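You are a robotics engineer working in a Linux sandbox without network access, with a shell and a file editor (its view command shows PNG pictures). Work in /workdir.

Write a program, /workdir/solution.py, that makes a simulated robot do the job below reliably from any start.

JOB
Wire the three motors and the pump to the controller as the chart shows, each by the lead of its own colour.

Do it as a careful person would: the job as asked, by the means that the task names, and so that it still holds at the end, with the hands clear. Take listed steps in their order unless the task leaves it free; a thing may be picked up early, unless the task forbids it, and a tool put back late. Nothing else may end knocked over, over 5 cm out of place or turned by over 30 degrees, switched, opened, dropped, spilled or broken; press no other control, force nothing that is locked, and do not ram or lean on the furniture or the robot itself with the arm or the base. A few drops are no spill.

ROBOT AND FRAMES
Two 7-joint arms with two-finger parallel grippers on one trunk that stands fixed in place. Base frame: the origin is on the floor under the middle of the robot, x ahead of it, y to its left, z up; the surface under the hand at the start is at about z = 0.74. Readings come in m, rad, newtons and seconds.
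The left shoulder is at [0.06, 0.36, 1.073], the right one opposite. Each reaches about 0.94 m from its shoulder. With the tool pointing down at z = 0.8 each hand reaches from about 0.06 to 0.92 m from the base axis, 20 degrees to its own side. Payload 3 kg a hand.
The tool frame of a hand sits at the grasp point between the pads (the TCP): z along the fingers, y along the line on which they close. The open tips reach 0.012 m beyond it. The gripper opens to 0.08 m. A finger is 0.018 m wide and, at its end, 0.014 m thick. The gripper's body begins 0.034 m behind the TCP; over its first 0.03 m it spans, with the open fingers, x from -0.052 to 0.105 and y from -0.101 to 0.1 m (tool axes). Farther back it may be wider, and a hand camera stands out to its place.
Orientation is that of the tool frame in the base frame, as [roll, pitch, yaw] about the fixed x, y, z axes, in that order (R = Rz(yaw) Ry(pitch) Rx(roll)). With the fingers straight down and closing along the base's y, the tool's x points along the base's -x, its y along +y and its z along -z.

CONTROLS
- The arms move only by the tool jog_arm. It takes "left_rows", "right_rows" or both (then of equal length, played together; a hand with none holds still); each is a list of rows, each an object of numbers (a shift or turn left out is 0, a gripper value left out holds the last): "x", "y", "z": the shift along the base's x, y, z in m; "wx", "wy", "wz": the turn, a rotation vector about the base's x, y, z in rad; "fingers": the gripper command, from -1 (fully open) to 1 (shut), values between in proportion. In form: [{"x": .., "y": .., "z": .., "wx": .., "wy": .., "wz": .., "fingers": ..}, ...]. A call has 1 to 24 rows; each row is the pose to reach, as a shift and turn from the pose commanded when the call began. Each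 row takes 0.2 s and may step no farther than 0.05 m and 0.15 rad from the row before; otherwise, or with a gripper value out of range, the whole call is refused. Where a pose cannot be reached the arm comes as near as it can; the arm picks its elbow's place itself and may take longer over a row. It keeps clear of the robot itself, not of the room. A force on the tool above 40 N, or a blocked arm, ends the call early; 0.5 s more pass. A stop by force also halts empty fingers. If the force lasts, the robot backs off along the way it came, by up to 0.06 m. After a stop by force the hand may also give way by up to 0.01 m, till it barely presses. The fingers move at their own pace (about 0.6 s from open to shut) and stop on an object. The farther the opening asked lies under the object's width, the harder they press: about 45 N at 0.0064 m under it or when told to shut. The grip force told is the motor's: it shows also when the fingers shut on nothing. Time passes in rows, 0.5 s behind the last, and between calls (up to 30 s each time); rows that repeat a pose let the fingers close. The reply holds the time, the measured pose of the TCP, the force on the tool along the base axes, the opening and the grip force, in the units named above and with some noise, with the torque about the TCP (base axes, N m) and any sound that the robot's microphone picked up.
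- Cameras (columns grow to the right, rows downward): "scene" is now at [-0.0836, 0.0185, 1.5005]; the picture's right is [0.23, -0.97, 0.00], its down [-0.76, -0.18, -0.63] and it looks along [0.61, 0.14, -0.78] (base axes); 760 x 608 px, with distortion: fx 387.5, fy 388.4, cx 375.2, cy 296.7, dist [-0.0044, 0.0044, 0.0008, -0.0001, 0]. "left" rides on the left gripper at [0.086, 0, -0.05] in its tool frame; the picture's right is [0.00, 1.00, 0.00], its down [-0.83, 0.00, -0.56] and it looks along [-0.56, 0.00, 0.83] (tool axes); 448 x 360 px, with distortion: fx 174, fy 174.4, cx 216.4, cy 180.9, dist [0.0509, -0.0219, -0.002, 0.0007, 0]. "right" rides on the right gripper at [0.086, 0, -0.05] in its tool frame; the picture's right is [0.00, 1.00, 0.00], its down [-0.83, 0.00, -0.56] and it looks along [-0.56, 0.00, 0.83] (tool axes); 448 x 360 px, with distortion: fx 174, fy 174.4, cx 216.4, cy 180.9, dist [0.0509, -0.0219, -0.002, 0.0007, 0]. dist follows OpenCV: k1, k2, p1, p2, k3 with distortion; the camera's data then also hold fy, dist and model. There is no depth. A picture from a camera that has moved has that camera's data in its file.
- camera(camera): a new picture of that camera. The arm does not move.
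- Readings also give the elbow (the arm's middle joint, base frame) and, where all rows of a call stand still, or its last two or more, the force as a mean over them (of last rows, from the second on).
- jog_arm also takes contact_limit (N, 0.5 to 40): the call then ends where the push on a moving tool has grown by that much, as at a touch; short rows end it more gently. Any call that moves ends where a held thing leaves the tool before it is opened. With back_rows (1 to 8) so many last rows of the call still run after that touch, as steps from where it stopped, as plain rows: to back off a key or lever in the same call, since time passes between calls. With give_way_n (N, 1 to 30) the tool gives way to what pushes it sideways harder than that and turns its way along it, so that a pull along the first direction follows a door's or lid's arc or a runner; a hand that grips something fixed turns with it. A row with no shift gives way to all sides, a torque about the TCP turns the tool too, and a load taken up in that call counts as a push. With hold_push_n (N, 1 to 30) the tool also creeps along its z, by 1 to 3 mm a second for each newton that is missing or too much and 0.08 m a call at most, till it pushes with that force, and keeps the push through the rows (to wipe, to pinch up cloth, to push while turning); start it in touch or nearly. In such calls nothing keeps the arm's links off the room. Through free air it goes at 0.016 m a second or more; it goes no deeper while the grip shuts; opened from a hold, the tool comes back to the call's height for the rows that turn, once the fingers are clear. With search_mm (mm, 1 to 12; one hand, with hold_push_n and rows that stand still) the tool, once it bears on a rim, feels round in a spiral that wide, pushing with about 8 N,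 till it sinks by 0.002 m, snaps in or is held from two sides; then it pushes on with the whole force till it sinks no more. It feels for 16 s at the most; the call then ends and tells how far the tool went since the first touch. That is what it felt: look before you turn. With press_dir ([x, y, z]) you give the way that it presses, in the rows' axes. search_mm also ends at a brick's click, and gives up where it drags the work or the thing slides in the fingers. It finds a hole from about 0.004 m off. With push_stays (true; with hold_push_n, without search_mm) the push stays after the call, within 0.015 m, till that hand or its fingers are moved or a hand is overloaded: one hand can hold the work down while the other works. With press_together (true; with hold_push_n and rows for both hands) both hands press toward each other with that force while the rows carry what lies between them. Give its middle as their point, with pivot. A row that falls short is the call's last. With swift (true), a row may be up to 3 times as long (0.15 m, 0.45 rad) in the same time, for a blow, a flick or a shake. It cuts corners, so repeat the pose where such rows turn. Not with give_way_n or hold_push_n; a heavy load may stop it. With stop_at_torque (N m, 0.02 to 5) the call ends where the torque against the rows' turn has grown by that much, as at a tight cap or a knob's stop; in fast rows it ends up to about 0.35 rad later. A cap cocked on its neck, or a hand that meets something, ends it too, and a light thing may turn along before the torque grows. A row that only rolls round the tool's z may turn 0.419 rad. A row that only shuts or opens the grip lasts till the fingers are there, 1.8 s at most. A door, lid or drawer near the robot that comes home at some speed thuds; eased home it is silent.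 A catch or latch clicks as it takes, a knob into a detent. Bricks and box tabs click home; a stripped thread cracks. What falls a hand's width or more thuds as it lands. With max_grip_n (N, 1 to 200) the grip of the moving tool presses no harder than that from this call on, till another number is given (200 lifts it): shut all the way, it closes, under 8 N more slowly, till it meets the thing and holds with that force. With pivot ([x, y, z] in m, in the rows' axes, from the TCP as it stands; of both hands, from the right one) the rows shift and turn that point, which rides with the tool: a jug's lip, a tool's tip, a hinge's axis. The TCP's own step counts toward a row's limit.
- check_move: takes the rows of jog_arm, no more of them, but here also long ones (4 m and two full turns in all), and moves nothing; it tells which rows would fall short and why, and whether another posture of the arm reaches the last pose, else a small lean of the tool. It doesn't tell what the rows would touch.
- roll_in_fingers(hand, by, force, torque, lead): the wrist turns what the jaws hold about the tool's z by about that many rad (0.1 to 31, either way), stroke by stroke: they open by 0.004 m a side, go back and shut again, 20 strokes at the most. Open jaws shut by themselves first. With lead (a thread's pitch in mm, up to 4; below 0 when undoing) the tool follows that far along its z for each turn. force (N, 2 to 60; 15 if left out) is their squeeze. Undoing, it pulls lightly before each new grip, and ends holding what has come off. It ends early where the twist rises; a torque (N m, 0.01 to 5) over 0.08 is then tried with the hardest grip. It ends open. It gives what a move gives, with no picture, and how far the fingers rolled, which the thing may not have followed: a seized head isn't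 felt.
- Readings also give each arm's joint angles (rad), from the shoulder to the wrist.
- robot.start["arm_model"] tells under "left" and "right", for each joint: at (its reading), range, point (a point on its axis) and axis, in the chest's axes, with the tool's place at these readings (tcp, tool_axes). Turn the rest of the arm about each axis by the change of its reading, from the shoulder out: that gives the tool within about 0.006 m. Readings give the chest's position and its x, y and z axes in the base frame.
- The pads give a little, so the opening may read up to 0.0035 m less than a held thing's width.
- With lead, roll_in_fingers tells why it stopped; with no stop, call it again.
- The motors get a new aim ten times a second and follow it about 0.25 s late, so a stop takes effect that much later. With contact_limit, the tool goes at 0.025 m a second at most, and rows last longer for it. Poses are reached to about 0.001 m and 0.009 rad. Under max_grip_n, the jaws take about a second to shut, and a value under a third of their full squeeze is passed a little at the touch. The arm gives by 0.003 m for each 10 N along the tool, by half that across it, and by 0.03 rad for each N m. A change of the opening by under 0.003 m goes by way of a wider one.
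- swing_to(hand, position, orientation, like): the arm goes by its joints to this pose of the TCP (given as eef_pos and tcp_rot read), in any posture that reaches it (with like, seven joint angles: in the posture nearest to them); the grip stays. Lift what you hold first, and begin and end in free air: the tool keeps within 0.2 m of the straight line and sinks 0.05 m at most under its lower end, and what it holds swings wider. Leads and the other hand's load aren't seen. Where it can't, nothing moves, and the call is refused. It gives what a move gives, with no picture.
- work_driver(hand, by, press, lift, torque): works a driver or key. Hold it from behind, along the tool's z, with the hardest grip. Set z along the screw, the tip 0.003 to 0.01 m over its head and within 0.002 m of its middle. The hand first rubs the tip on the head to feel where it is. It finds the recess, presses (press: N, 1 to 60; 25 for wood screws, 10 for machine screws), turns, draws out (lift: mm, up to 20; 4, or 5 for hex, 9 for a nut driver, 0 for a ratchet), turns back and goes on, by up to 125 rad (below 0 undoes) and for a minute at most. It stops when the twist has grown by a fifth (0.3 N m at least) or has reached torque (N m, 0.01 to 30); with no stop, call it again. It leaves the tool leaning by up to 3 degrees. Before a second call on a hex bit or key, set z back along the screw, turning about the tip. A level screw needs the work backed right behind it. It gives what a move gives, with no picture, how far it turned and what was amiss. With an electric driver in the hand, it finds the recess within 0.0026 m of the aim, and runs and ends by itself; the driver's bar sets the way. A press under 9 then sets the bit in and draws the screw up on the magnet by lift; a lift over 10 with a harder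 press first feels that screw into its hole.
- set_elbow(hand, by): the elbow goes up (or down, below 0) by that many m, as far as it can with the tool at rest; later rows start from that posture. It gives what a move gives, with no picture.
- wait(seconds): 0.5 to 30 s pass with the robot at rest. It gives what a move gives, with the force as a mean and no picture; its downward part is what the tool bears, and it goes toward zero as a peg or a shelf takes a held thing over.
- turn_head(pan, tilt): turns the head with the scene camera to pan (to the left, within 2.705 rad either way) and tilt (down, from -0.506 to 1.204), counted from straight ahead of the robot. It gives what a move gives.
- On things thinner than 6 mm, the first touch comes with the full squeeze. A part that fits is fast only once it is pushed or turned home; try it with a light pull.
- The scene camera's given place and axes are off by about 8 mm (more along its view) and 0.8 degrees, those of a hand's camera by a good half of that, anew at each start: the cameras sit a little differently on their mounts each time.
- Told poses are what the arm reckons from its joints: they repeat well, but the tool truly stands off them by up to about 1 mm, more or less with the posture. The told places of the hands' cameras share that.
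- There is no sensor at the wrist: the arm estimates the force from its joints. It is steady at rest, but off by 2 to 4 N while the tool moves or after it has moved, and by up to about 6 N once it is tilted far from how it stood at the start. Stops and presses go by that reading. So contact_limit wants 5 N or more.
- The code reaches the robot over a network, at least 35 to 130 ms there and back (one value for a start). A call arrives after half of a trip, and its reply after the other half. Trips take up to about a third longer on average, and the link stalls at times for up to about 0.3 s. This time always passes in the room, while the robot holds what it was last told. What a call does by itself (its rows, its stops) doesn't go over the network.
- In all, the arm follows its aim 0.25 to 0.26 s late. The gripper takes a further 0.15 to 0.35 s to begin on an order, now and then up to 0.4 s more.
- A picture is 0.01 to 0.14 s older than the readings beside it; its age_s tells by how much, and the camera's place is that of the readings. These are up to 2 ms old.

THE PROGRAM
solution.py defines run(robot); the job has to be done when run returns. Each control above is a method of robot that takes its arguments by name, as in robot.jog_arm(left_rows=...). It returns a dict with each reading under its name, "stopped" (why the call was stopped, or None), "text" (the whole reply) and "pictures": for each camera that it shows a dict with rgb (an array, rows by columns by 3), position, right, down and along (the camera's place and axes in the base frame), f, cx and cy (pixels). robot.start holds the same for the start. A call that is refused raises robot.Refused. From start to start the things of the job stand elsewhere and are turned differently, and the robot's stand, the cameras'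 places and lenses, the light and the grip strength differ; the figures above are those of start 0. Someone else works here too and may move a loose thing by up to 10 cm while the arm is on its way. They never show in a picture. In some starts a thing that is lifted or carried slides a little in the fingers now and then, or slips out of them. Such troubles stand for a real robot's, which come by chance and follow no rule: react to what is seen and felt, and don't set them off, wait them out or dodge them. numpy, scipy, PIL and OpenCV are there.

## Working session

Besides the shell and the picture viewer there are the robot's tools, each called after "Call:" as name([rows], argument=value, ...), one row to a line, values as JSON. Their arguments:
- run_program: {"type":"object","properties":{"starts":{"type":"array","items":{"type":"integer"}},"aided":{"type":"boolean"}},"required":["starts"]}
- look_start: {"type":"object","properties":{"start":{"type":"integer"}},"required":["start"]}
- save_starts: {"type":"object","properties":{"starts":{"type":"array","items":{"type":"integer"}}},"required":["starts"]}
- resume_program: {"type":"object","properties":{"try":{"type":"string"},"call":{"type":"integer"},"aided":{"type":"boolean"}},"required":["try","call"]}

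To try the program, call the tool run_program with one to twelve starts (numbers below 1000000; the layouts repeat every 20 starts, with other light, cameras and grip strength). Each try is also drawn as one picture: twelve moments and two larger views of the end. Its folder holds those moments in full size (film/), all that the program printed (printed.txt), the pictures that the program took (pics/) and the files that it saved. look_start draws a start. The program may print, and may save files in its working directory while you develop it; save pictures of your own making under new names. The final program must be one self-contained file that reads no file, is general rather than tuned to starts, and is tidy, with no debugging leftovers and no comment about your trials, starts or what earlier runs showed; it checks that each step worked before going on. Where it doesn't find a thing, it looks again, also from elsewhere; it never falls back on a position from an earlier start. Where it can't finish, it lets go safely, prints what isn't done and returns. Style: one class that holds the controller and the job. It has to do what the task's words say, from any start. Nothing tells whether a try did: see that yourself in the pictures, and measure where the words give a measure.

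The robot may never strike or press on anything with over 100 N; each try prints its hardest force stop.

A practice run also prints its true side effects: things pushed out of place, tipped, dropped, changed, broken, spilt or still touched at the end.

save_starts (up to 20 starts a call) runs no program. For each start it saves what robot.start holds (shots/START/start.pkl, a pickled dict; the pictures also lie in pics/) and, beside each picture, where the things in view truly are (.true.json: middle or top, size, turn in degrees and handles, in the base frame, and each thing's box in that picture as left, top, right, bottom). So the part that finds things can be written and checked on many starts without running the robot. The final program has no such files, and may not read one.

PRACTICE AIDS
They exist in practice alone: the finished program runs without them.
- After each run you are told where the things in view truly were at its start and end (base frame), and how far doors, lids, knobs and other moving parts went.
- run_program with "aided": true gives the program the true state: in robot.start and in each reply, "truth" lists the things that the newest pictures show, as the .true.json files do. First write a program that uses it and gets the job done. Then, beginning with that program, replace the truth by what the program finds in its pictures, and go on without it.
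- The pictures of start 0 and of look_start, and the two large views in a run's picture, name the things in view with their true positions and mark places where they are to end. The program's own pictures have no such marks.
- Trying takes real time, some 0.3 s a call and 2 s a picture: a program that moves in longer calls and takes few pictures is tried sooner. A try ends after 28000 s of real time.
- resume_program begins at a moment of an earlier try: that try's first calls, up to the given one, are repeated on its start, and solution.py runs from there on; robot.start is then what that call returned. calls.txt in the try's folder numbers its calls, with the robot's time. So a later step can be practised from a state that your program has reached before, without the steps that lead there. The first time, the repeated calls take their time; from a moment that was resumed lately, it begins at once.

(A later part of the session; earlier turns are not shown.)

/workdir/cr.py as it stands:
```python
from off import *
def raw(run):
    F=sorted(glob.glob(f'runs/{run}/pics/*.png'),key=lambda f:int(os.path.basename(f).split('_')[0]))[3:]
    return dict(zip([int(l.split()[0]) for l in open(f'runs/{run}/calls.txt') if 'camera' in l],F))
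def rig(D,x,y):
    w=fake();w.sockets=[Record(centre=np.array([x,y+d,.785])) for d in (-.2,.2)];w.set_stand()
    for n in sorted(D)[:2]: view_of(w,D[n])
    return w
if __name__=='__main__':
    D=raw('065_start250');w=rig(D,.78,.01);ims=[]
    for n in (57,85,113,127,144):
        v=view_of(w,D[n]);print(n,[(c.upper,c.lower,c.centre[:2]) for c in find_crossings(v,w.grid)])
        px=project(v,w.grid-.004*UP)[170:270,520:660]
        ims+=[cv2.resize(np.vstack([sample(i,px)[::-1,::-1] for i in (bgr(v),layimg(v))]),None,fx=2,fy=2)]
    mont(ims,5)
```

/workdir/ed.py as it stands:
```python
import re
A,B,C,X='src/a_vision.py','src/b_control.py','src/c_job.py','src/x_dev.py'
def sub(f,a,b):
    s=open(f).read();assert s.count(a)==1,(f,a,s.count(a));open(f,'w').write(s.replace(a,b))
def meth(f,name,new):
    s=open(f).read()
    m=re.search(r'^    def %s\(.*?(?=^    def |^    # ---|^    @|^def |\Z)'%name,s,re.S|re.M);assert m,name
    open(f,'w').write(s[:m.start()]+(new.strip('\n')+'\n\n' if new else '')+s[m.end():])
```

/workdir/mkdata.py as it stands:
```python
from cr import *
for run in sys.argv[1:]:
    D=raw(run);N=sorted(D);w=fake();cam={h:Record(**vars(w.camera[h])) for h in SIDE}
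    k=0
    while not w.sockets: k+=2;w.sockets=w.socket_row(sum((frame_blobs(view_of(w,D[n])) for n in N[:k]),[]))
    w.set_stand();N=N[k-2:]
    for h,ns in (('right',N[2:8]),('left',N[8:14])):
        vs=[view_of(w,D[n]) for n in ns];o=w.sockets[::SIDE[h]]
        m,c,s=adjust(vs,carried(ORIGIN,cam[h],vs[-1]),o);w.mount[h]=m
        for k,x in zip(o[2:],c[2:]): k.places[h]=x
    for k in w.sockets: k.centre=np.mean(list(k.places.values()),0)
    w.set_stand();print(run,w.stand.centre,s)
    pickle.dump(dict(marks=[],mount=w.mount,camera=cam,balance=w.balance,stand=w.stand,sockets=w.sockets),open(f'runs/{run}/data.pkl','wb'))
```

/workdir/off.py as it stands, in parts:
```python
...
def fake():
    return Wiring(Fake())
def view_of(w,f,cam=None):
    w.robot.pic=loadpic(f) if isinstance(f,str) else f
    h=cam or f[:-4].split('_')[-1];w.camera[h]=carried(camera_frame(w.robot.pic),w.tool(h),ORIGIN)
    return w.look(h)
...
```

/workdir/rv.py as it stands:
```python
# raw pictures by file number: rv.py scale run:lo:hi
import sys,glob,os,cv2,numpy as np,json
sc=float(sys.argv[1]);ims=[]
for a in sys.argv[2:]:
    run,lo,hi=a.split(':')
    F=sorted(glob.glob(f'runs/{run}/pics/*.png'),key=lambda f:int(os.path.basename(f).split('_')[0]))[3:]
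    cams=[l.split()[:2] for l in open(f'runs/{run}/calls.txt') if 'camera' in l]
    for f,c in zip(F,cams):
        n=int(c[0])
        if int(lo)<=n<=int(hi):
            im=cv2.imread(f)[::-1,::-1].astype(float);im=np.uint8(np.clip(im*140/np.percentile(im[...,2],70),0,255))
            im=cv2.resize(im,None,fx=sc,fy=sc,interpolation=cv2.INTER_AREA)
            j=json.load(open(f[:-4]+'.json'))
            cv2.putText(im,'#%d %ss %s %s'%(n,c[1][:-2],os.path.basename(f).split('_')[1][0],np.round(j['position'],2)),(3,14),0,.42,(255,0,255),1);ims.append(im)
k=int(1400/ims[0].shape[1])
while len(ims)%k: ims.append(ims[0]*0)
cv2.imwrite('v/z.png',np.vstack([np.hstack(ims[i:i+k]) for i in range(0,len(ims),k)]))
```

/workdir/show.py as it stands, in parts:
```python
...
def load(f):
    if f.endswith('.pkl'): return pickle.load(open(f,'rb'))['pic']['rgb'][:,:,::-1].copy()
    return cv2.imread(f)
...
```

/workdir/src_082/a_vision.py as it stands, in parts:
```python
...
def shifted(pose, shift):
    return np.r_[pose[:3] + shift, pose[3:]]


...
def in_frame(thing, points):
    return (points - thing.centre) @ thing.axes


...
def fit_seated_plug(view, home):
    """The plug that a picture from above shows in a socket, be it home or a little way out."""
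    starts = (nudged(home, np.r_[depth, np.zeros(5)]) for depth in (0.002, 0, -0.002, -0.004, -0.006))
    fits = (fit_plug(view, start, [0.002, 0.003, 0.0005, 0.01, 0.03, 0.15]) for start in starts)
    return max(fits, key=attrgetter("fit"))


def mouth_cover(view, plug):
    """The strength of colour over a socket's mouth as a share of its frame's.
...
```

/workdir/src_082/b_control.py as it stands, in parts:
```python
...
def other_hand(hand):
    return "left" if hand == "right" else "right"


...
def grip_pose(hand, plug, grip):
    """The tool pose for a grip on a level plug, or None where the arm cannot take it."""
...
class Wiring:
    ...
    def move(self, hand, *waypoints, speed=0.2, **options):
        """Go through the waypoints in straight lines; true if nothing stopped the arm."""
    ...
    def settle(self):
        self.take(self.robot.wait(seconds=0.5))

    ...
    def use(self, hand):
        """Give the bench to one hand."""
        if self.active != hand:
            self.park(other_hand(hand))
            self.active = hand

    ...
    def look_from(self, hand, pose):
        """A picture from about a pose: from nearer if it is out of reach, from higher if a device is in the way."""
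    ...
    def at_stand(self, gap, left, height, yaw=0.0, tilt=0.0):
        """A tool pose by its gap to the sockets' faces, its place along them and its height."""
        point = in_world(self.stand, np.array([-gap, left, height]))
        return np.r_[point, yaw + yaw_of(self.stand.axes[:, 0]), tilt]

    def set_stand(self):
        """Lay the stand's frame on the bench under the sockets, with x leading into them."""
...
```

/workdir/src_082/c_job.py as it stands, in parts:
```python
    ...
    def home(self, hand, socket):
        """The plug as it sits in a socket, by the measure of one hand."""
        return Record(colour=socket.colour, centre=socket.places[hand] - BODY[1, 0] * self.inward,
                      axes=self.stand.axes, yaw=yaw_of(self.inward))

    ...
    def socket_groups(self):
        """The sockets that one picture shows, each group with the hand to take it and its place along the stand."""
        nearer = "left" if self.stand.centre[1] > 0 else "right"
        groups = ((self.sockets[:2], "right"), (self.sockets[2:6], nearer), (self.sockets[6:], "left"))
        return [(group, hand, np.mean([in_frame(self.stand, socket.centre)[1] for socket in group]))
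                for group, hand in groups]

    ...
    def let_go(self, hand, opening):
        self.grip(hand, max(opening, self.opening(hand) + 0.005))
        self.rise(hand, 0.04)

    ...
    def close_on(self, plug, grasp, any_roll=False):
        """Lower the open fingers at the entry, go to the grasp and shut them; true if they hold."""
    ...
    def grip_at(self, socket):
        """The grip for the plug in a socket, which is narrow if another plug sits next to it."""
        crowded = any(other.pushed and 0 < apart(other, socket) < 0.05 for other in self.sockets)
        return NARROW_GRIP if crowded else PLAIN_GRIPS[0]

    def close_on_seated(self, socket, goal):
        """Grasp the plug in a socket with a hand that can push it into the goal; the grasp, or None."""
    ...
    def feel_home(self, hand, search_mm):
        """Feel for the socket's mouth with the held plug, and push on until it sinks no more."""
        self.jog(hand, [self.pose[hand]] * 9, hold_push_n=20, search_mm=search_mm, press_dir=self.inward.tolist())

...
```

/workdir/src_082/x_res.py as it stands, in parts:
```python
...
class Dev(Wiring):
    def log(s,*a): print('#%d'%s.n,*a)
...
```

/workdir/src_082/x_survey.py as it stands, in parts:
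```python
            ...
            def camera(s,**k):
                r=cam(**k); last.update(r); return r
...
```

Call:
run_program(starts=[580,581,582,583,584,585,586,587,588,595,599,590])

```text
start 580: the program ran to its end; ended at 713 s after 395 calls; force stops 0; side effects: none; picture: runs/082_start580/film.png
truly, at the start (base frame, m): red lead middle [0.493, 0.387, 0.743]; red plug middle [0.436, 0.263, 0.747], turned 170.0 degrees; red plug middle [0.464, 0.244, 0.748], turned 154.0 degrees; blue lead middle [0.591, -0.154, 0.742]; blue plug middle [0.543, -0.019, 0.747], turned 11.0 degrees; blue plug middle [0.587, -0.011, 0.747], turned 11.0 degrees; yellow lead middle [0.548, 0.271, 0.743]; yellow plug middle [0.61, 0.141, 0.747], turned -148.0 degrees; yellow plug middle [0.645, 0.168, 0.747], turned -145.0 degrees; green lead middle [0.41, 0.005, 0.741]; green plug middle [0.465, 0.137, 0.747], turned -32.0 degrees; green plug middle [0.503, 0.114, 0.747], turned -32.0 degrees
truly, at the end (base frame, m): red lead middle [0.6, 0.253, 0.762]; red plug middle [0.668, 0.128, 0.785], turned -90.0 degrees; red plug middle [0.668, 0.4, 0.785], turned -90.0 degrees; blue lead middle [0.541, 0.176, 0.758]; blue plug middle [0.668, 0.29, 0.785], turned -90.0 degrees; blue plug middle [0.668, 0.056, 0.786], turned -90.0 degrees; yellow lead middle [0.543, 0.052, 0.756]; yellow plug middle [0.668, -0.07, 0.785], turned -90.0 degrees; yellow plug middle [0.668, 0.163, 0.785], turned -88.0 degrees; green lead middle [0.547, -0.041, 0.758]; green plug middle [0.667, 0.093, 0.785], turned -93.0 degrees; green plug middle [0.668, -0.18, 0.785], turned -91.0 degrees

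start 581: the program ran to its end; ended at 647 s after 346 calls; force stops 0; side effects: none; picture: runs/082_start581/film.png
truly, at the start (base frame, m): red lead middle [0.529, 0.239, 0.743]; red plug middle [0.438, 0.119, 0.747], turned 144.0 degrees; red plug middle [0.48, 0.115, 0.747], turned 147.0 degrees; blue lead middle [0.59, -0.251, 0.742]; blue plug middle [0.54, -0.117, 0.747], turned 11.0 degrees; blue plug middle [0.583, -0.108, 0.747], turned 11.0 degrees; yellow lead middle [0.613, 0.182, 0.742]; yellow plug middle [0.607, 0.039, 0.747], turned -176.0 degrees; yellow plug middle [0.65, 0.045, 0.747], turned -171.0 degrees; green lead middle [0.496, -0.109, 0.742]; green plug middle [0.441, 0.023, 0.747], turned 14.0 degrees; green plug middle [0.483, 0.034, 0.747], turned 14.0 degrees
truly, at the end (base frame, m): red lead middle [0.546, 0.164, 0.759]; red plug middle [0.668, 0.028, 0.785], turned -90.0 degrees; red plug middle [0.668, 0.3, 0.785], turned -89.0 degrees; blue lead middle [0.54, 0.076, 0.759]; blue plug middle [0.668, 0.19, 0.785], turned -90.0 degrees; blue plug middle [0.668, -0.044, 0.785], turned -90.0 degrees; yellow lead middle [0.541, -0.048, 0.758]; yellow plug middle [0.668, -0.17, 0.785], turned -90.0 degrees; yellow plug middle [0.667, 0.064, 0.784], turned -89.0 degrees; green lead middle [0.546, -0.142, 0.759]; green plug middle [0.667, -0.007, 0.785], turned -92.0 degrees; green plug middle [0.668, -0.28, 0.785], turned -91.0 degrees

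start 582: the program ran to its end; ended at 691 s after 367 calls; force stops 0; side effects: none; picture: runs/082_start582/film.png
truly, at the start (base frame, m): red lead middle [0.432, 0.356, 0.742]; red plug middle [0.447, 0.214, 0.747], turned -165.0 degrees; red plug middle [0.49, 0.225, 0.747], turned -165.0 degrees; blue lead middle [0.515, -0.139, 0.742]; blue plug middle [0.568, -0.006, 0.747], turned -31.0 degrees; blue plug middle [0.606, -0.029, 0.747], turned -31.0 degrees; yellow lead middle [0.624, 0.32, 0.742]; yellow plug middle [0.561, 0.198, 0.747], turned 149.0 degrees; yellow plug middle [0.598, 0.176, 0.747], turned 149.0 degrees; green lead middle [0.492, -0.051, 0.742]; green plug middle [0.534, 0.086, 0.747], turned -26.0 degrees; green plug middle [0.574, 0.067, 0.747], turned -26.0 degrees
truly, at the end (base frame, m): red lead middle [0.547, 0.215, 0.757]; red plug middle [0.668, 0.078, 0.785], turned -90.0 degrees; red plug middle [0.668, 0.35, 0.785], turned -90.0 degrees; blue lead middle [0.54, 0.126, 0.76]; blue plug middle [0.668, 0.24, 0.786], turned -90.0 degrees; blue plug middle [0.668, 0.006, 0.786], turned -90.0 degrees; yellow lead middle [0.541, -0.012, 0.757]; yellow plug middle [0.668, -0.12, 0.785], turned -90.0 degrees; yellow plug middle [0.668, 0.114, 0.786], turned -89.0 degrees; green lead middle [0.546, -0.093, 0.758]; green plug middle [0.668, 0.042, 0.785], turned -89.0 degrees; green plug middle [0.668, -0.23, 0.785], turned -91.0 degrees

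start 583: the program ran to its end; ended at 590 s after 341 calls; force stops 0; side effects: none; picture: runs/082_start583/film.png
truly, at the start (base frame, m): red lead middle [0.547, 0.168, 0.742]; red plug middle [0.565, 0.026, 0.747], turned -164.0 degrees; red plug middle [0.607, 0.038, 0.747], turned -164.0 degrees; blue lead middle [0.692, -0.201, 0.742]; blue plug middle [0.654, -0.066, 0.747], turned 6.0 degrees; blue plug middle [0.697, -0.055, 0.747], turned 0.0 degrees; yellow lead middle [0.713, 0.227, 0.742]; yellow plug middle [0.684, 0.094, 0.747], turned 164.0 degrees; yellow plug middle [0.726, 0.082, 0.747], turned 164.0 degrees; green lead middle [0.614, -0.223, 0.742]; green plug middle [0.567, -0.084, 0.747], turned 12.0 degrees; green plug middle [0.611, -0.084, 0.747], turned 2.0 degrees
truly, at the end (base frame, m): red lead middle [0.647, 0.113, 0.758]; red plug middle [0.768, -0.023, 0.785], turned -89.0 degrees; red plug middle [0.768, 0.25, 0.785], turned -89.0 degrees; blue lead middle [0.641, 0.021, 0.756]; blue plug middle [0.768, 0.14, 0.785], turned -89.0 degrees; blue plug middle [0.768, -0.094, 0.785], turned -90.0 degrees; yellow lead middle [0.641, -0.115, 0.759]; yellow plug middle [0.768, -0.22, 0.785], turned -90.0 degrees; yellow plug middle [0.768, 0.014, 0.786], turned -90.0 degrees; green lead middle [0.646, -0.194, 0.759]; green plug middle [0.768, -0.058, 0.785], turned -90.0 degrees; green plug middle [0.768, -0.33, 0.785], turned -91.0 degrees

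start 584: the program ran to its end; ended at 634 s after 375 calls; force stops 0; side effects: none; picture: runs/082_start584/film.png
truly, at the start (base frame, m): red lead middle [0.411, 0.21, 0.742]; red plug middle [0.399, 0.067, 0.747], turned -176.0 degrees; red plug middle [0.443, 0.071, 0.747], turned -176.0 degrees; blue lead middle [0.551, -0.102, 0.742]; blue plug middle [0.536, 0.041, 0.747], turned -3.0 degrees; blue plug middle [0.58, 0.038, 0.747], turned -3.0 degrees; yellow lead middle [0.578, 0.304, 0.742]; yellow plug middle [0.514, 0.183, 0.747], turned 148.0 degrees; yellow plug middle [0.552, 0.16, 0.747], turned 148.0 degrees; green lead middle [0.483, -0.168, 0.742]; green plug middle [0.419, -0.04, 0.747], turned 19.0 degrees; green plug middle [0.461, -0.026, 0.747], turned 19.0 degrees
truly, at the end (base frame, m): red lead middle [0.497, 0.213, 0.758]; red plug middle [0.618, 0.078, 0.785], turned -90.0 degrees; red plug middle [0.618, 0.35, 0.785], turned -89.0 degrees; blue lead middle [0.491, 0.124, 0.757]; blue plug middle [0.618, 0.24, 0.785], turned -90.0 degrees; blue plug middle [0.618, 0.006, 0.785], turned -90.0 degrees; yellow lead middle [0.491, -0.015, 0.759]; yellow plug middle [0.618, -0.12, 0.785], turned -90.0 degrees; yellow plug middle [0.618, 0.114, 0.784], turned -90.0 degrees; green lead middle [0.496, -0.093, 0.759]; green plug middle [0.618, 0.042, 0.784], turned -90.0 degrees; green plug middle [0.618, -0.23, 0.785], turned -91.0 degrees

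start 585: the program ran to its end; ended at 618 s after 354 calls; force stops 0; side effects: none; picture: runs/082_start585/film.png
truly, at the start (base frame, m): red lead middle [0.575, 0.36, 0.742]; red plug middle [0.506, 0.235, 0.747], turned 160.0 degrees; red plug middle [0.547, 0.22, 0.747], turned 160.0 degrees; blue lead middle [0.653, -0.221, 0.742]; blue plug middle [0.63, -0.08, 0.747], turned 0.0 degrees; blue plug middle [0.674, -0.08, 0.747], turned 0.0 degrees; yellow lead middle [0.667, 0.263, 0.742]; yellow plug middle [0.636, 0.124, 0.747], turned 176.0 degrees; yellow plug middle [0.68, 0.121, 0.747], turned 176.0 degrees; green lead middle [0.507, -0.222, 0.742]; green plug middle [0.491, -0.08, 0.747], turned -2.0 degrees; green plug middle [0.535, -0.082, 0.747], turned -2.0 degrees; wiring chart middle [0.991, 0.186, 0.873], turned -85.0 degrees
truly, at the end (base frame, m): red lead middle [0.596, 0.215, 0.76]; red plug middle [0.718, 0.078, 0.785], turned -90.0 degrees; red plug middle [0.718, 0.35, 0.785], turned -90.0 degrees; blue lead middle [0.591, 0.125, 0.756]; blue plug middle [0.718, 0.24, 0.785], turned -90.0 degrees; blue plug middle [0.718, 0.006, 0.785], turned -91.0 degrees; yellow lead middle [0.591, -0.004, 0.757]; yellow plug middle [0.718, -0.12, 0.785], turned -90.0 degrees; yellow plug middle [0.718, 0.114, 0.785], turned -90.0 degrees; green lead middle [0.596, -0.094, 0.758]; green plug middle [0.718, 0.042, 0.785], turned -89.0 degrees; green plug middle [0.718, -0.23, 0.785], turned -91.0 degrees

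start 586: the program ran to its end; ended at 663 s after 364 calls; force stops 0; side effects: none; picture: runs/082_start586/film.png
truly, at the start (base frame, m): red lead middle [0.547, 0.169, 0.742]; red plug middle [0.547, 0.026, 0.747], turned -171.0 degrees; red plug middle [0.591, 0.033, 0.747], turned -171.0 degrees; blue lead middle [0.733, -0.224, 0.742]; blue plug middle [0.679, -0.092, 0.747], turned 13.0 degrees; blue plug middle [0.722, -0.081, 0.747], turned 13.0 degrees; yellow lead middle [0.737, 0.311, 0.742]; yellow plug middle [0.69, 0.176, 0.747], turned 170.0 degrees; yellow plug middle [0.733, 0.168, 0.747], turned 170.0 degrees; green lead middle [0.579, -0.172, 0.742]; green plug middle [0.59, -0.029, 0.747], turned -13.0 degrees; green plug middle [0.633, -0.039, 0.747], turned -13.0 degrees
truly, at the end (base frame, m): red lead middle [0.647, 0.164, 0.759]; red plug middle [0.768, 0.028, 0.785], turned -90.0 degrees; red plug middle [0.768, 0.3, 0.785], turned -90.0 degrees; blue lead middle [0.64, 0.076, 0.761]; blue plug middle [0.767, 0.19, 0.786], turned -91.0 degrees; blue plug middle [0.768, -0.044, 0.786], turned -90.0 degrees; yellow lead middle [0.641, -0.054, 0.758]; yellow plug middle [0.768, -0.17, 0.786], turned -90.0 degrees; yellow plug middle [0.768, 0.064, 0.785], turned -90.0 degrees; green lead middle [0.646, -0.142, 0.759]; green plug middle [0.768, -0.008, 0.785], turned -89.0 degrees; green plug middle [0.768, -0.28, 0.786], turned -91.0 degrees

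start 587: the program ran to its end; ended at 588 s after 309 calls; force stops 0; side effects: none; picture: runs/082_start587/film.png
truly, at the start (base frame, m): red lead middle [0.563, 0.371, 0.744]; red plug middle [0.482, 0.251, 0.747], turned 155.0 degrees; red plug middle [0.522, 0.236, 0.748], turned 150.0 degrees; blue lead middle [0.533, -0.137, 0.742]; blue plug middle [0.564, 0.006, 0.747], turned -34.0 degrees; blue plug middle [0.601, -0.018, 0.747], turned -34.0 degrees; yellow lead middle [0.529, 0.237, 0.742]; yellow plug middle [0.547, 0.095, 0.747], turned -164.0 degrees; yellow plug middle [0.589, 0.107, 0.747], turned -164.0 degrees; green lead middle [0.443, -0.223, 0.742]; green plug middle [0.468, -0.082, 0.747], turned -19.0 degrees; green plug middle [0.509, -0.096, 0.747], turned -19.0 degrees; wiring chart middle [0.987, -0.033, 0.873], turned -76.0 degrees
truly, at the end (base frame, m): red lead middle [0.547, 0.212, 0.759]; red plug middle [0.668, 0.078, 0.785], turned -90.0 degrees; red plug middle [0.668, 0.35, 0.785], turned -90.0 degrees; blue lead middle [0.541, 0.116, 0.76]; blue plug middle [0.668, 0.24, 0.785], turned -90.0 degrees; blue plug middle [0.668, 0.006, 0.786], turned -90.0 degrees; yellow lead middle [0.54, -0.001, 0.758]; yellow plug middle [0.668, -0.12, 0.785], turned -90.0 degrees; yellow plug middle [0.668, 0.114, 0.786], turned -89.0 degrees; green lead middle [0.547, -0.09, 0.758]; green plug middle [0.667, 0.043, 0.785], turned -92.0 degrees; green plug middle [0.668, -0.23, 0.785], turned -91.0 degrees

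start 588: the program ran to its end; ended at 710 s after 377 calls; force stops 0; side effects: none; picture: runs/082_start588/film.png
truly, at the start (base frame, m): red lead middle [0.493, 0.288, 0.743]; red plug middle [0.406, 0.175, 0.747], turned 151.0 degrees; red plug middle [0.445, 0.153, 0.747], turned 151.0 degrees; blue lead middle [0.528, -0.069, 0.742]; blue plug middle [0.557, 0.071, 0.747], turned -20.0 degrees; blue plug middle [0.598, 0.055, 0.747], turned -21.0 degrees; yellow lead middle [0.562, 0.362, 0.743]; yellow plug middle [0.557, 0.22, 0.747], turned -177.0 degrees; yellow plug middle [0.6, 0.223, 0.747], turned -173.0 degrees; green lead middle [0.436, -0.159, 0.742]; green plug middle [0.432, -0.016, 0.747], turned -7.0 degrees; green plug middle [0.476, -0.021, 0.747], turned -7.0 degrees
truly, at the end (base frame, m): red lead middle [0.57, 0.266, 0.758]; red plug middle [0.618, 0.128, 0.785], turned 90.0 degrees; red plug middle [0.618, 0.4, 0.785], turned -90.0 degrees; blue lead middle [0.49, 0.174, 0.758]; blue plug middle [0.618, 0.29, 0.785], turned -90.0 degrees; blue plug middle [0.618, 0.056, 0.785], turned -90.0 degrees; yellow lead middle [0.491, 0.048, 0.757]; yellow plug middle [0.618, -0.07, 0.785], turned -90.0 degrees; yellow plug middle [0.617, 0.165, 0.785], turned -92.0 degrees; green lead middle [0.496, -0.046, 0.757]; green plug middle [0.616, 0.092, 0.783], turned -90.0 degrees; green plug middle [0.618, -0.18, 0.785], turned -91.0 degrees

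start 595: the program ran to its end; ended at 957 s after 523 calls; force stops 1, the hardest at 40 N; side effects: none; picture: runs/082_start595/film.png
truly, at the start (base frame, m): red lead middle [0.5, 0.264, 0.743]; red plug middle [0.472, 0.129, 0.747], turned -173.0 degrees; red plug middle [0.519, 0.118, 0.747], turned 178.0 degrees; blue lead middle [0.566, -0.084, 0.742]; blue plug middle [0.596, 0.057, 0.747], turned -15.0 degrees; blue plug middle [0.635, 0.038, 0.747], turned -18.0 degrees; yellow lead middle [0.466, 0.324, 0.744]; yellow plug middle [0.537, 0.205, 0.749], turned -139.0 degrees; yellow plug middle [0.574, 0.223, 0.747], turned -144.0 degrees; green lead middle [0.501, -0.153, 0.743]; green plug middle [0.491, -0.01, 0.747], turned 1.0 degrees; green plug middle [0.513, -0.013, 0.747], turned 2.0 degrees; wiring chart middle [0.947, 0.058, 0.873], turned -100.0 degrees
truly, at the end (base frame, m): red lead middle [0.634, 0.282, 0.763]; red plug middle [0.668, 0.128, 0.785], turned -90.0 degrees; red plug middle [0.668, 0.4, 0.785], turned -90.0 degrees; blue lead middle [0.54, 0.18, 0.762]; blue plug middle [0.668, 0.29, 0.785], turned -90.0 degrees; blue plug middle [0.668, 0.056, 0.785], turned -90.0 degrees; yellow lead middle [0.541, 0.044, 0.758]; yellow plug middle [0.668, -0.07, 0.785], turned -90.0 degrees; yellow plug middle [0.668, 0.163, 0.785], turned -87.0 degrees; green lead middle [0.546, -0.043, 0.757]; green plug middle [0.667, 0.093, 0.785], turned -91.0 degrees; green plug middle [0.668, -0.18, 0.785], turned -92.0 degrees

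start 599: the program ran to its end; ended at 738 s after 410 calls; force stops 0; side effects: none; picture: runs/082_start599/film.png
truly, at the start (base frame, m): red lead middle [0.522, 0.223, 0.742]; red plug middle [0.454, 0.097, 0.747], turned 160.0 degrees; red plug middle [0.496, 0.082, 0.747], turned 160.0 degrees; blue lead middle [0.624, -0.187, 0.742]; blue plug middle [0.57, -0.061, 0.747], turned 27.0 degrees; blue plug middle [0.609, -0.041, 0.747], turned 27.0 degrees; yellow lead middle [0.661, 0.158, 0.769]; yellow plug middle [0.586, 0.044, 0.747], turned 160.0 degrees; yellow plug middle [0.628, 0.029, 0.747], turned 160.0 degrees; green lead middle [0.415, -0.124, 0.742]; green plug middle [0.439, 0.017, 0.747], turned -19.0 degrees; green plug middle [0.481, 0.003, 0.747], turned -19.0 degrees
truly, at the end (base frame, m): red lead middle [0.546, 0.162, 0.761]; red plug middle [0.668, 0.029, 0.785], turned -91.0 degrees; red plug middle [0.668, 0.3, 0.785], turned -89.0 degrees; blue lead middle [0.542, 0.083, 0.756]; blue plug middle [0.668, 0.19, 0.785], turned -90.0 degrees; blue plug middle [0.667, -0.045, 0.784], turned -89.0 degrees; yellow lead middle [0.548, -0.053, 0.756]; yellow plug middle [0.668, -0.17, 0.785], turned -90.0 degrees; yellow plug middle [0.668, 0.063, 0.784], turned 92.0 degrees; green lead middle [0.545, -0.144, 0.762]; green plug middle [0.668, -0.008, 0.785], turned -90.0 degrees; green plug middle [0.668, -0.28, 0.785], turned -90.0 degrees

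start 590: the program ran to its end; ended at 802 s after 452 calls; force stops 0; side effects: none; picture: runs/082_start590/film.png
truly, at the start (base frame, m): red lead middle [0.64, 0.197, 0.743]; red plug middle [0.555, 0.077, 0.747], turned 151.0 degrees; red plug middle [0.597, 0.065, 0.747], turned 155.0 degrees; blue lead middle [0.741, -0.228, 0.742]; blue plug middle [0.684, -0.107, 0.747], turned 32.0 degrees; blue plug middle [0.721, -0.083, 0.747], turned 32.0 degrees; yellow lead middle [0.698, 0.137, 0.743]; yellow plug middle [0.662, 0.0, 0.747], turned 173.0 degrees; yellow plug middle [0.705, -0.007, 0.747], turned 173.0 degrees; green lead middle [0.601, -0.214, 0.742]; green plug middle [0.581, -0.073, 0.747], turned -1.0 degrees; green plug middle [0.625, -0.073, 0.747], turned -1.0 degrees
truly, at the end (base frame, m): red lead middle [0.649, 0.149, 0.765]; red plug middle [0.768, 0.3, 0.785], turned 90.0 degrees; red plug middle [0.768, 0.028, 0.786], turned -91.0 degrees; blue lead middle [0.642, 0.086, 0.76]; blue plug middle [0.768, 0.19, 0.785], turned -90.0 degrees; blue plug middle [0.768, -0.044, 0.786], turned -90.0 degrees; yellow lead middle [0.645, -0.047, 0.755]; yellow plug middle [0.768, -0.17, 0.785], turned -90.0 degrees; yellow plug middle [0.768, 0.064, 0.785], turned -90.0 degrees; green lead middle [0.647, -0.142, 0.757]; green plug middle [0.768, -0.008, 0.785], turned -91.0 degrees; green plug middle [0.768, -0.28, 0.785], turned -91.0 degrees
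```

```bash
cd /workdir && head -c 1500 runs/082_start588/calls.txt; echo; tail -32 runs/082_start588/calls.txt | cut -c1-220; echo; grep -n -i "limit\|stopped" runs/082_start595/calls.txt | grep -i "40 N\|passed" | cut -c1-300; cat runs/082_*/printed.txt | head
```

```text
1 3.8 s jog_arm
2 4.9 s wait
3 7.4 s jog_arm
4 8.5 s wait
5 8.6 s camera
6 12.1 s jog_arm
7 15.7 s jog_arm
8 16.8 s wait
9 16.9 s camera
10 18.6 s jog_arm
11 19.7 s wait
12 20.8 s wait
13 20.9 s camera
14 22.8 s jog_arm
15 23.9 s wait
16 24.0 s camera
17 28.6 s jog_arm
18 29.8 s wait
19 35.5 s swing_to
20 39.9 s jog_arm
21 41.0 s wait
22 41.1 s camera
23 43.6 s jog_arm
24 44.7 s wait
25 44.8 s camera
26 47.0 s jog_arm
27 48.1 s wait
28 48.2 s camera
29 50.9 s jog_arm
30 52.0 s wait
31 52.1 s camera
32 58.2 s jog_arm
33 61.0 s jog_arm
34 62.1 s wait
35 62.2 s camera
36 64.1 s jog_arm
37 65.2 s wait
38 66.0 s jog_arm
39 67.2 s wait
40 67.3 s camera
41 69.3 s jog_arm
42 70.4 s wait
43 71.5 s wait
44 71.6 s camera
45 74.0 s jog_arm
46 75.2 s wait
47 76.3 s wait
48 76.4 s camera
49 78.6 s jog_arm
50 79.7 s wait
51 79.8 s camera
52 82.4 s jog_arm
53 83.5 s wait
54 84.3 s jog_arm
55 85.5 s wait
56 85.6 s camera
57 90.6 s jog_arm
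58 91.7 s wait
59 91.8 s camera
60 96.2 s jog_arm
61 97.3 s wait
62 98.1 s jog_arm
63 102.3 s jog_arm
64 103.5 s wait
65 103.6 s camera
66 105.3 s jog_arm
67 107.3 s jog_arm
68 108.5 s jog_arm
69 110.1 s jog_arm
70 110.2 s camera
71 114.0 s jog_arm
72 114.1 s camera
73 116.2 s jog_arm
74 117.3 s wait
75 119.9 s jog_arm
76 125.7 s jog_arm
77 127.0 s jog_arm
78 128.4 s jog_arm
79 129.6 s wait
80 130.4 s jog_arm
81 134.4 s jog_arm
82 136.2 s swing_to
83 140.9 s jog_arm
84 142.0 s wait
85 142.8 s jog_arm
86 143.9 s wait
87 144.0 s camera
88 147.5 s jog_arm
89 14
346 639.6 s jog_arm
347 640.7 s wait
348 640.8 s camera
349 645.9 s jog_arm
350 647.9 s jog_arm
351 649.0 s wait
352 649.1 s camera
353 652.0 s jog_arm
354 653.1 s wait
355 653.2 s camera
356 659.4 s jog_arm
357 661.6 s jog_arm
358 667.0 s swing_to
359 672.0 s jog_arm
360 674.0 s jog_arm
361 675.1 s wait
362 676.2 s wait
363 676.3 s camera
364 682.5 s jog_arm
365 684.5 s jog_arm
366 686.2 s jog_arm
367 687.5 s jog_arm
368 689.0 s jog_arm
369 690.1 s wait
370 690.9 s jog_arm
371 696.0 s jog_arm
372 700.6 s jog_arm
373 702.4 s jog_arm
374 703.7 s jog_arm
375 705.1 s jog_arm
376 706.2 s wait
377 710.2 s jog_arm
```

View /workdir/runs/082_start588/film.png

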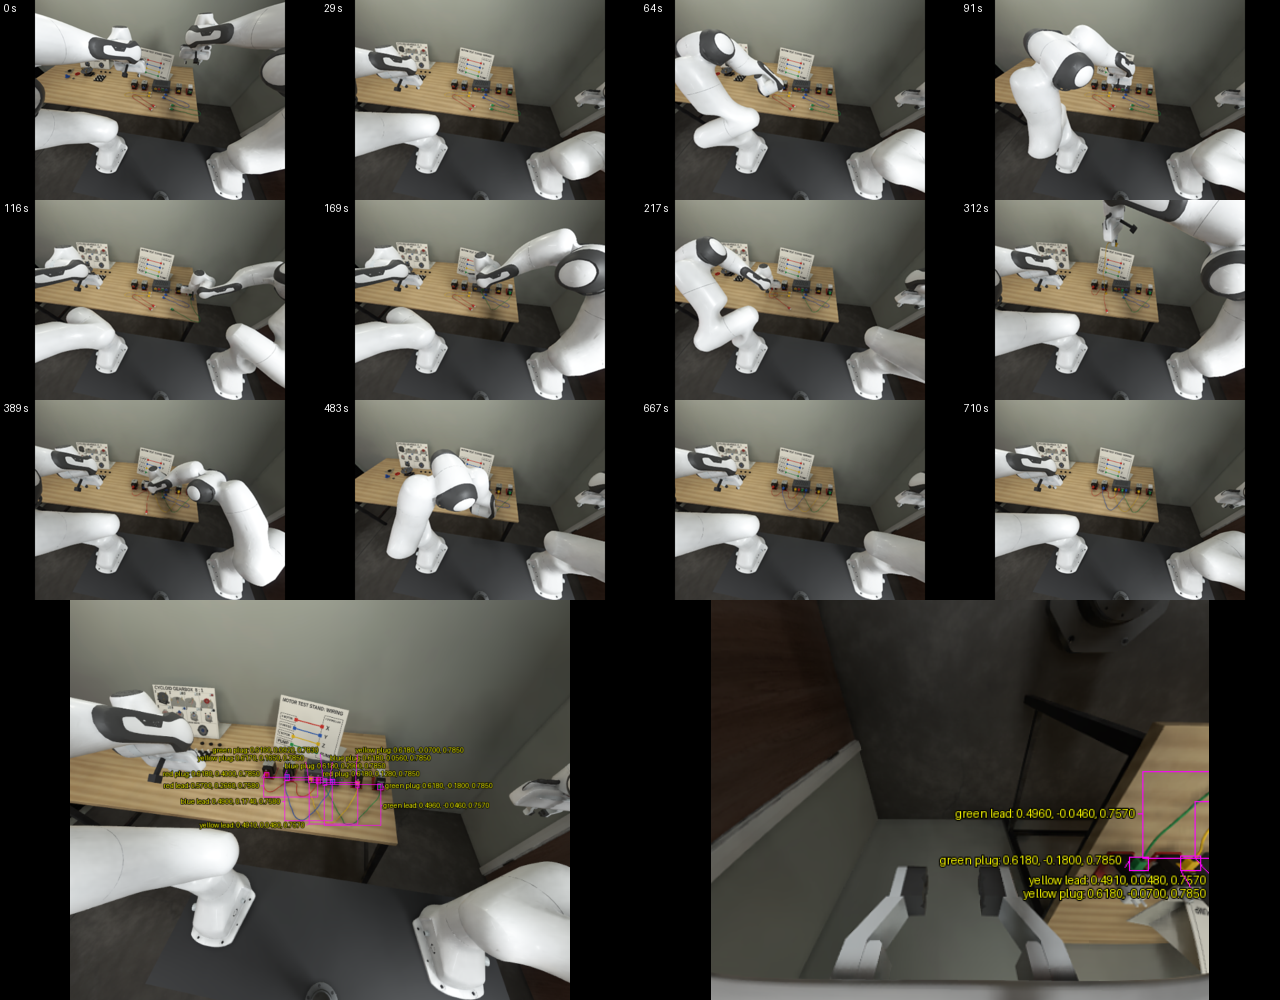

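```bash
cd /workdir && python3 rv.py 1.5 082_start588:330:377; grep camera runs/082_start588/calls.txt | tail -8
```

```text
323 593.2 s camera
329 604.7 s camera
340 626.1 s camera
345 637.1 s camera
348 640.8 s camera
352 649.1 s camera
355 653.2 s camera
363 676.3 s camera
```

View /workdir/v/z.png

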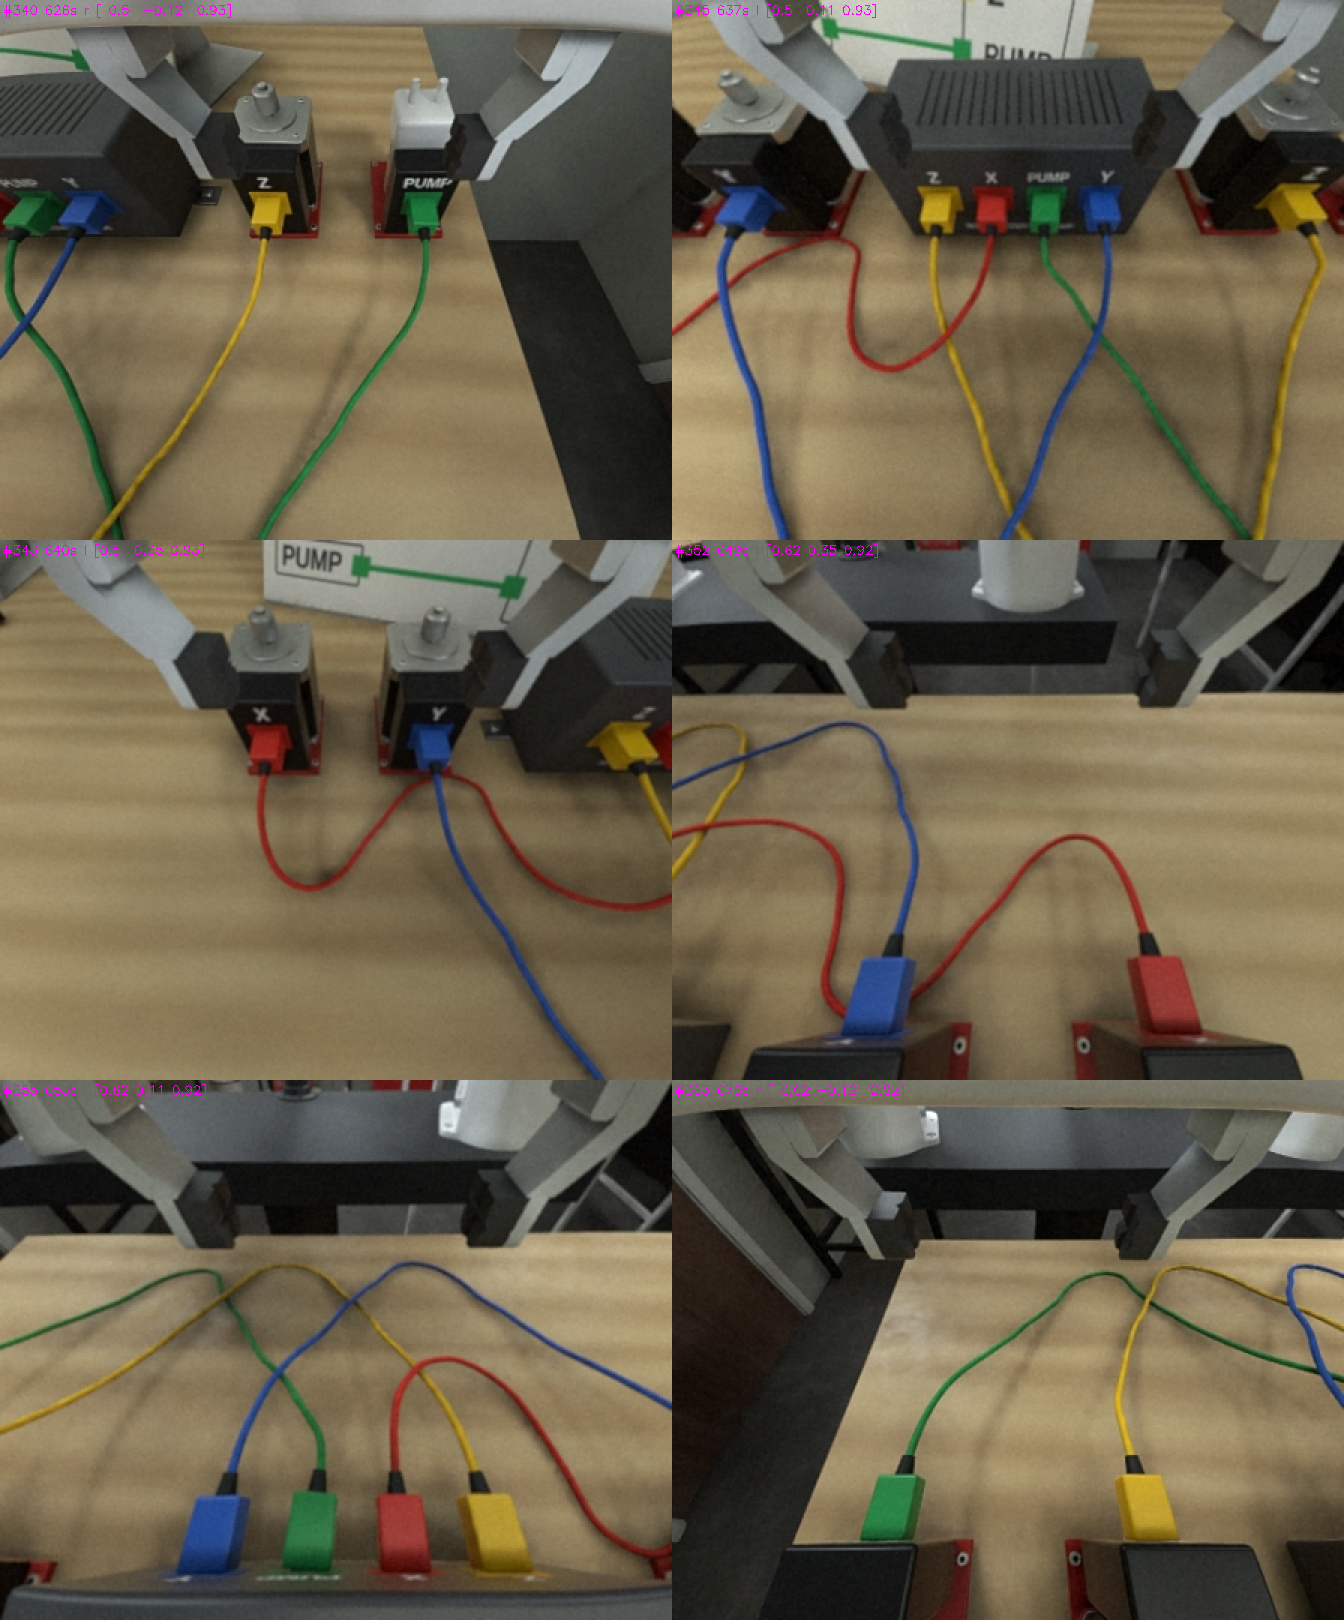

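```bash
cd /workdir && python3 mkdata.py 082_start588 && cat > t30.py <<'E'
from cr import *
run='082_start588';D=raw(run);d=pickle.load(open(f'runs/{run}/data.pkl','rb'));w=fake();w.mount=d['mount'];w.balance=d['balance'];w.sockets=d['sockets'];w.set_stand()
for (g,h,m),n,n2 in zip(w.socket_groups(),(340,345,348),(363,355,352)):
    v=view_of(w,D[n]);v2=view_of(w,D[n2])
    print([(k.colour,round(float(mouth_cover(v,w.home(h,k))),2),round(in_frame(w.stand,fit_seated_plug(v2,w.home(h,k)).centre)[0]*1e3+12,1)) for k in g])
for k in w.sockets: print(k.colour,{h:np.round(p,4) for h,p in k.places.items()})
E
python3 t30.py; grep -h "op23" runs/0[5678]*/printed.txt | cut -c1-90 | awk '{print $3,$4,$(NF-2),$(NF-1),$NF}' | sort | uniq -c | sort -k2 | head -70
```

```text
082_start588 [0.6297 0.1118 0.7397] [0, 2, 4, 4, 6, 6, 5, 2]
[('green', 1.44, np.float64(-0.1)), ('yellow', 1.18, np.float64(-0.4))]
[('blue', 1.42, np.float64(3.3)), ('green', 1.39, np.float64(1.8)), ('red', 1.04, np.float64(2.3)), ('yellow', 1.17, np.float64(1.4))]
[('blue', 1.38, np.float64(2.3)), ('red', 1.32, np.float64(0.4))]
green {'right': array([ 0.6276, -0.1785,  0.7853])}
yellow {'right': array([ 0.6278, -0.0686,  0.7851])}
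blue {'right': array([0.6283, 0.0573, 0.7849]), 'left': array([0.6329, 0.0575, 0.7845])}
green {'right': array([0.6285, 0.0934, 0.7848]), 'left': array([0.6325, 0.0936, 0.7845])}
red {'right': array([0.6284, 0.1294, 0.7849]), 'left': array([0.6332, 0.13  , 0.784 ])}
yellow {'right': array([0.6285, 0.1655, 0.7849]), 'left': array([0.6328, 0.1662, 0.784 ])}
blue {'left': array([0.6306, 0.2927, 0.7845])}
red {'left': array([0.6291, 0.4021, 0.7847])}
      2 b L (17,179) FAILED -1.0
      2 b L c0.0 (16,-55) 17.1
      1 b L c0.0 (17,-54) 17.2
      1 b L c0.0 (17,-54) 17.4
      1 b L c0.0 (17,179) 17.1
      1 b L c0.0 (17,180) 17.5
      1 b L c0.0 (18,-19) 17.0
      1 b R (18,-290) FAILED -1.0
      1 b R c0.0 (16,-179) 17.3
      1 b R c0.0 (17,-53) 17.1
      1 b R c0.0 (17,-54) 17.5
      1 g L (16,-19) FAILED 0.0
      1 g L (17,-18) FAILED 0.0
      1 g L c0.0 (16,-19) 17.1
      1 g L c0.0 (16,-54) 17.0
      2 g L c0.0 (16,18) 17.3
      1 g L c0.0 (17,-18) 17.1
      1 g L c0.0 (17,-18) 17.4
      1 g L c0.0 (17,180) 17.0
      1 g L c0.0 (18,289) 17.0
      1 g R (17,-17) FAILED -1.0
      2 g R (17,-17) FAILED 0.0
      1 g R (17,-18) FAILED -1.0
      3 g R (18,-288) FAILED -1.0
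      1 g R c0.0 (17,-179) 17.3
      1 g R c0.0 (17,-18) 17.0
     11 g R c0.0 (17,-18) 17.2
      1 g R c0.0 (17,-18) 17.5
      1 g R c0.0 (17,-54) 17.0
      3 g R c0.0 (18,-288) 17.1
      1 g R c0.0 (18,-290) 17.0
      1 r L c0.0 (16,17) 17.1
      1 r L c0.0 (16,19) 17.1
      1 r L c0.0 (17,17) 17.2
      1 r L c0.0 (17,18) 17.5
      2 r L c0.0 (18,289) 17.1
      1 r R (17,17) FAILED -1.0
      1 r R c0.0 (17,19) 17.3
      1 r R c0.0 (17,54) 17.0
      1 y L c0.0 (16,53) 17.1
      1 y L c0.0 (16,54) 17.4
      2 y L c0.0 (17,54) 17.1
      1 y R (17,-178) FAILED -1.0
      1 y R c0.0 (16,-178) 17.3
      1 y R c0.0 (17,54) 17.2
```

```bash
cd /workdir && python3 - <<'E'
from ed import *
meth(C,'close_on_seated','''    def close_on_seated(self, socket, goal):
        """Grasp the plug in a socket with a hand that can push it into the goal; the grasp, or None.

        The fingers slide on from behind, so that they cannot bear down on the plugs next to it.
        """
        grip = self.grip_at(socket)
        for hand in (self.active, other_hand(self.active)):
            if hand in socket.places and hand in goal.places:
                pose, seat = (grip_pose(hand, self.home(hand, place), grip) for place in (socket, goal))
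                if pose is None or seat is None:
                    continue
                grasp = Record(hand=hand, grip=grip, pose=pose, entry=shifted(pose, -0.022 * self.inward), seat=seat)
                if self.close_on(socket, grasp):
                    return grasp
        return None
''')
E
(cat hdr.txt; cat <<'E'
def show():
    for t in sorted((t for t in w.robot.camera(camera=w.active).get('truth',[]) if 'plug' in t['name']),key=lambda t:t['centre'][1]): w.log({k:v for k,v in t.items() if k not in ('box','size')})
w.use('left');w.look_from('left',w.at_stand(.05,0,.13,tilt=-.1));show()
k=w.sockets[3];g=w.close_on_seated(k,k)
if g:
    w.move(g.hand,shifted(g.pose,-.006*w.inward),contact_limit=30);w.settle();w.log(w.reply[g.hand+'_contact_force']);w.feel_home(g.hand,2);w.let_go(g.hand,g.grip.opening)
w.look_from(w.active,w.at_stand(.05,0,.13,tilt=-.1));show()
E
) | python3 res.py 082_start588 11111111 left
```

```text
(no output)
```

Call:
resume_program(try="082_start588", call=377, aided=true)

```text
start 588: the program ran to its end; ended at 738 s after 20 calls; force stops 0; side effects: none; picture: runs/083_start588/film.png
truly, at the start (base frame, m): red lead middle [0.493, 0.288, 0.743]; red plug middle [0.406, 0.175, 0.747], turned 151.0 degrees; red plug middle [0.445, 0.153, 0.747], turned 151.0 degrees; blue lead middle [0.528, -0.069, 0.742]; blue plug middle [0.557, 0.071, 0.747], turned -20.0 degrees; blue plug middle [0.598, 0.055, 0.747], turned -21.0 degrees; yellow lead middle [0.562, 0.362, 0.743]; yellow plug middle [0.557, 0.22, 0.747], turned -177.0 degrees; yellow plug middle [0.6, 0.223, 0.747], turned -173.0 degrees; green lead middle [0.436, -0.159, 0.742]; green plug middle [0.432, -0.016, 0.747], turned -7.0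 degrees; green plug middle [0.476, -0.021, 0.747], turned -7.0 degrees
truly, at the end (base frame, m): red lead middle [0.57, 0.267, 0.758]; red plug middle [0.618, 0.129, 0.785], turned 89.0 degrees; red plug middle [0.618, 0.4, 0.785], turned -90.0 degrees; blue lead middle [0.49, 0.173, 0.758]; blue plug middle [0.618, 0.29, 0.785], turned -90.0 degrees; blue plug middle [0.618, 0.056, 0.785], turned -90.0 degrees; yellow lead middle [0.492, 0.05, 0.757]; yellow plug middle [0.618, -0.07, 0.785], turned -90.0 degrees; yellow plug middle [0.617, 0.165, 0.785], turned -92.0 degrees; green lead middle [0.496, -0.046, 0.758]; green plug middle [0.617, 0.092, 0.784], turned -90.0 degrees; green plug middle [0.618, -0.18, 0.785], turned -91.0 degrees; wiring chart middle [0.938, 0.227, 0.873], turned -109.0 degrees
#5 {'name': 'green plug', 'centre': [0.618, -0.18, 0.785], 'yaw': -91.0, 'tilt': 90, 'foot_top_z': [0.778, 0.792]}
#5 {'name': 'yellow plug', 'centre': [0.618, -0.07, 0.785], 'yaw': -90.0, 'tilt': 90, 'foot_top_z': [0.778, 0.792]}
#5 {'name': 'blue plug', 'centre': [0.618, 0.056, 0.785], 'yaw': -90.0, 'tilt': 89, 'foot_top_z': [0.778, 0.793]}
#5 {'name': 'green plug', 'centre': [0.616, 0.092, 0.783], 'yaw': -90.0, 'tilt': 96, 'foot_top_z': [0.774, 0.792]}
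#5 {'name': 'red plug', 'centre': [0.618, 0.128, 0.785], 'yaw': 90.0, 'tilt': 90, 'foot_top_z': [0.778, 0.792]}
#5 {'name': 'yellow plug', 'centre': [0.617, 0.165, 0.785], 'yaw': -92.0, 'tilt': 89, 'foot_top_z': [0.778, 0.793]}
#5 {'name': 'blue plug', 'centre': [0.618, 0.29, 0.785], 'yaw': -90.0, 'tilt': 90, 'foot_top_z': [0.778, 0.792]}
#5 {'name': 'red plug', 'centre': [0.618, 0.4, 0.785], 'yaw': -90.0, 'tilt': 89, 'foot_top_z': [0.778, 0.793]}
#8  grasp g L t0 ti0.18 op23 c0.0 e-22 (14,-18) 17.3
#9    ~ None ['heard: pop'] (19,-18,53)
#10 [-0.6, 0.2, 1.9]
#11    ~ it sank and bears again, or is held from two sides; the comm ['heard: snap'] (12,-18,54)
#20 {'name': 'green plug', 'centre': [0.618, -0.18, 0.785], 'yaw': -91.0, 'tilt': 90, 'foot_top_z': [0.778, 0.792]}
#20 {'name': 'yellow plug', 'centre': [0.618, -0.07, 0.785], 'yaw': -90.0, 'tilt': 90, 'foot_top_z': [0.778, 0.792]}
#20 {'name': 'blue plug', 'centre': [0.618, 0.056, 0.785], 'yaw': -90.0, 'tilt': 89, 'foot_top_z': [0.778, 0.793]}
#20 {'name': 'green plug', 'centre': [0.617, 0.092, 0.784], 'yaw': -90.0, 'tilt': 95, 'foot_top_z': [0.775, 0.792]}
#20 {'name': 'red plug', 'centre': [0.618, 0.129, 0.785], 'yaw': 89.0, 'tilt': 90, 'foot_top_z': [0.778, 0.792]}
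#20 {'name': 'yellow plug', 'centre': [0.617, 0.165, 0.785], 'yaw': -92.0, 'tilt': 89, 'foot_top_z': [0.778, 0.793]}
#20 {'name': 'blue plug', 'centre': [0.618, 0.29, 0.785], 'yaw': -90.0, 'tilt': 90, 'foot_top_z': [0.778, 0.792]}
#20 {'name': 'red plug', 'centre': [0.618, 0.4, 0.785], 'yaw': -90.0, 'tilt': 89, 'foot_top_z': [0.778, 0.793]}
#20 end
```

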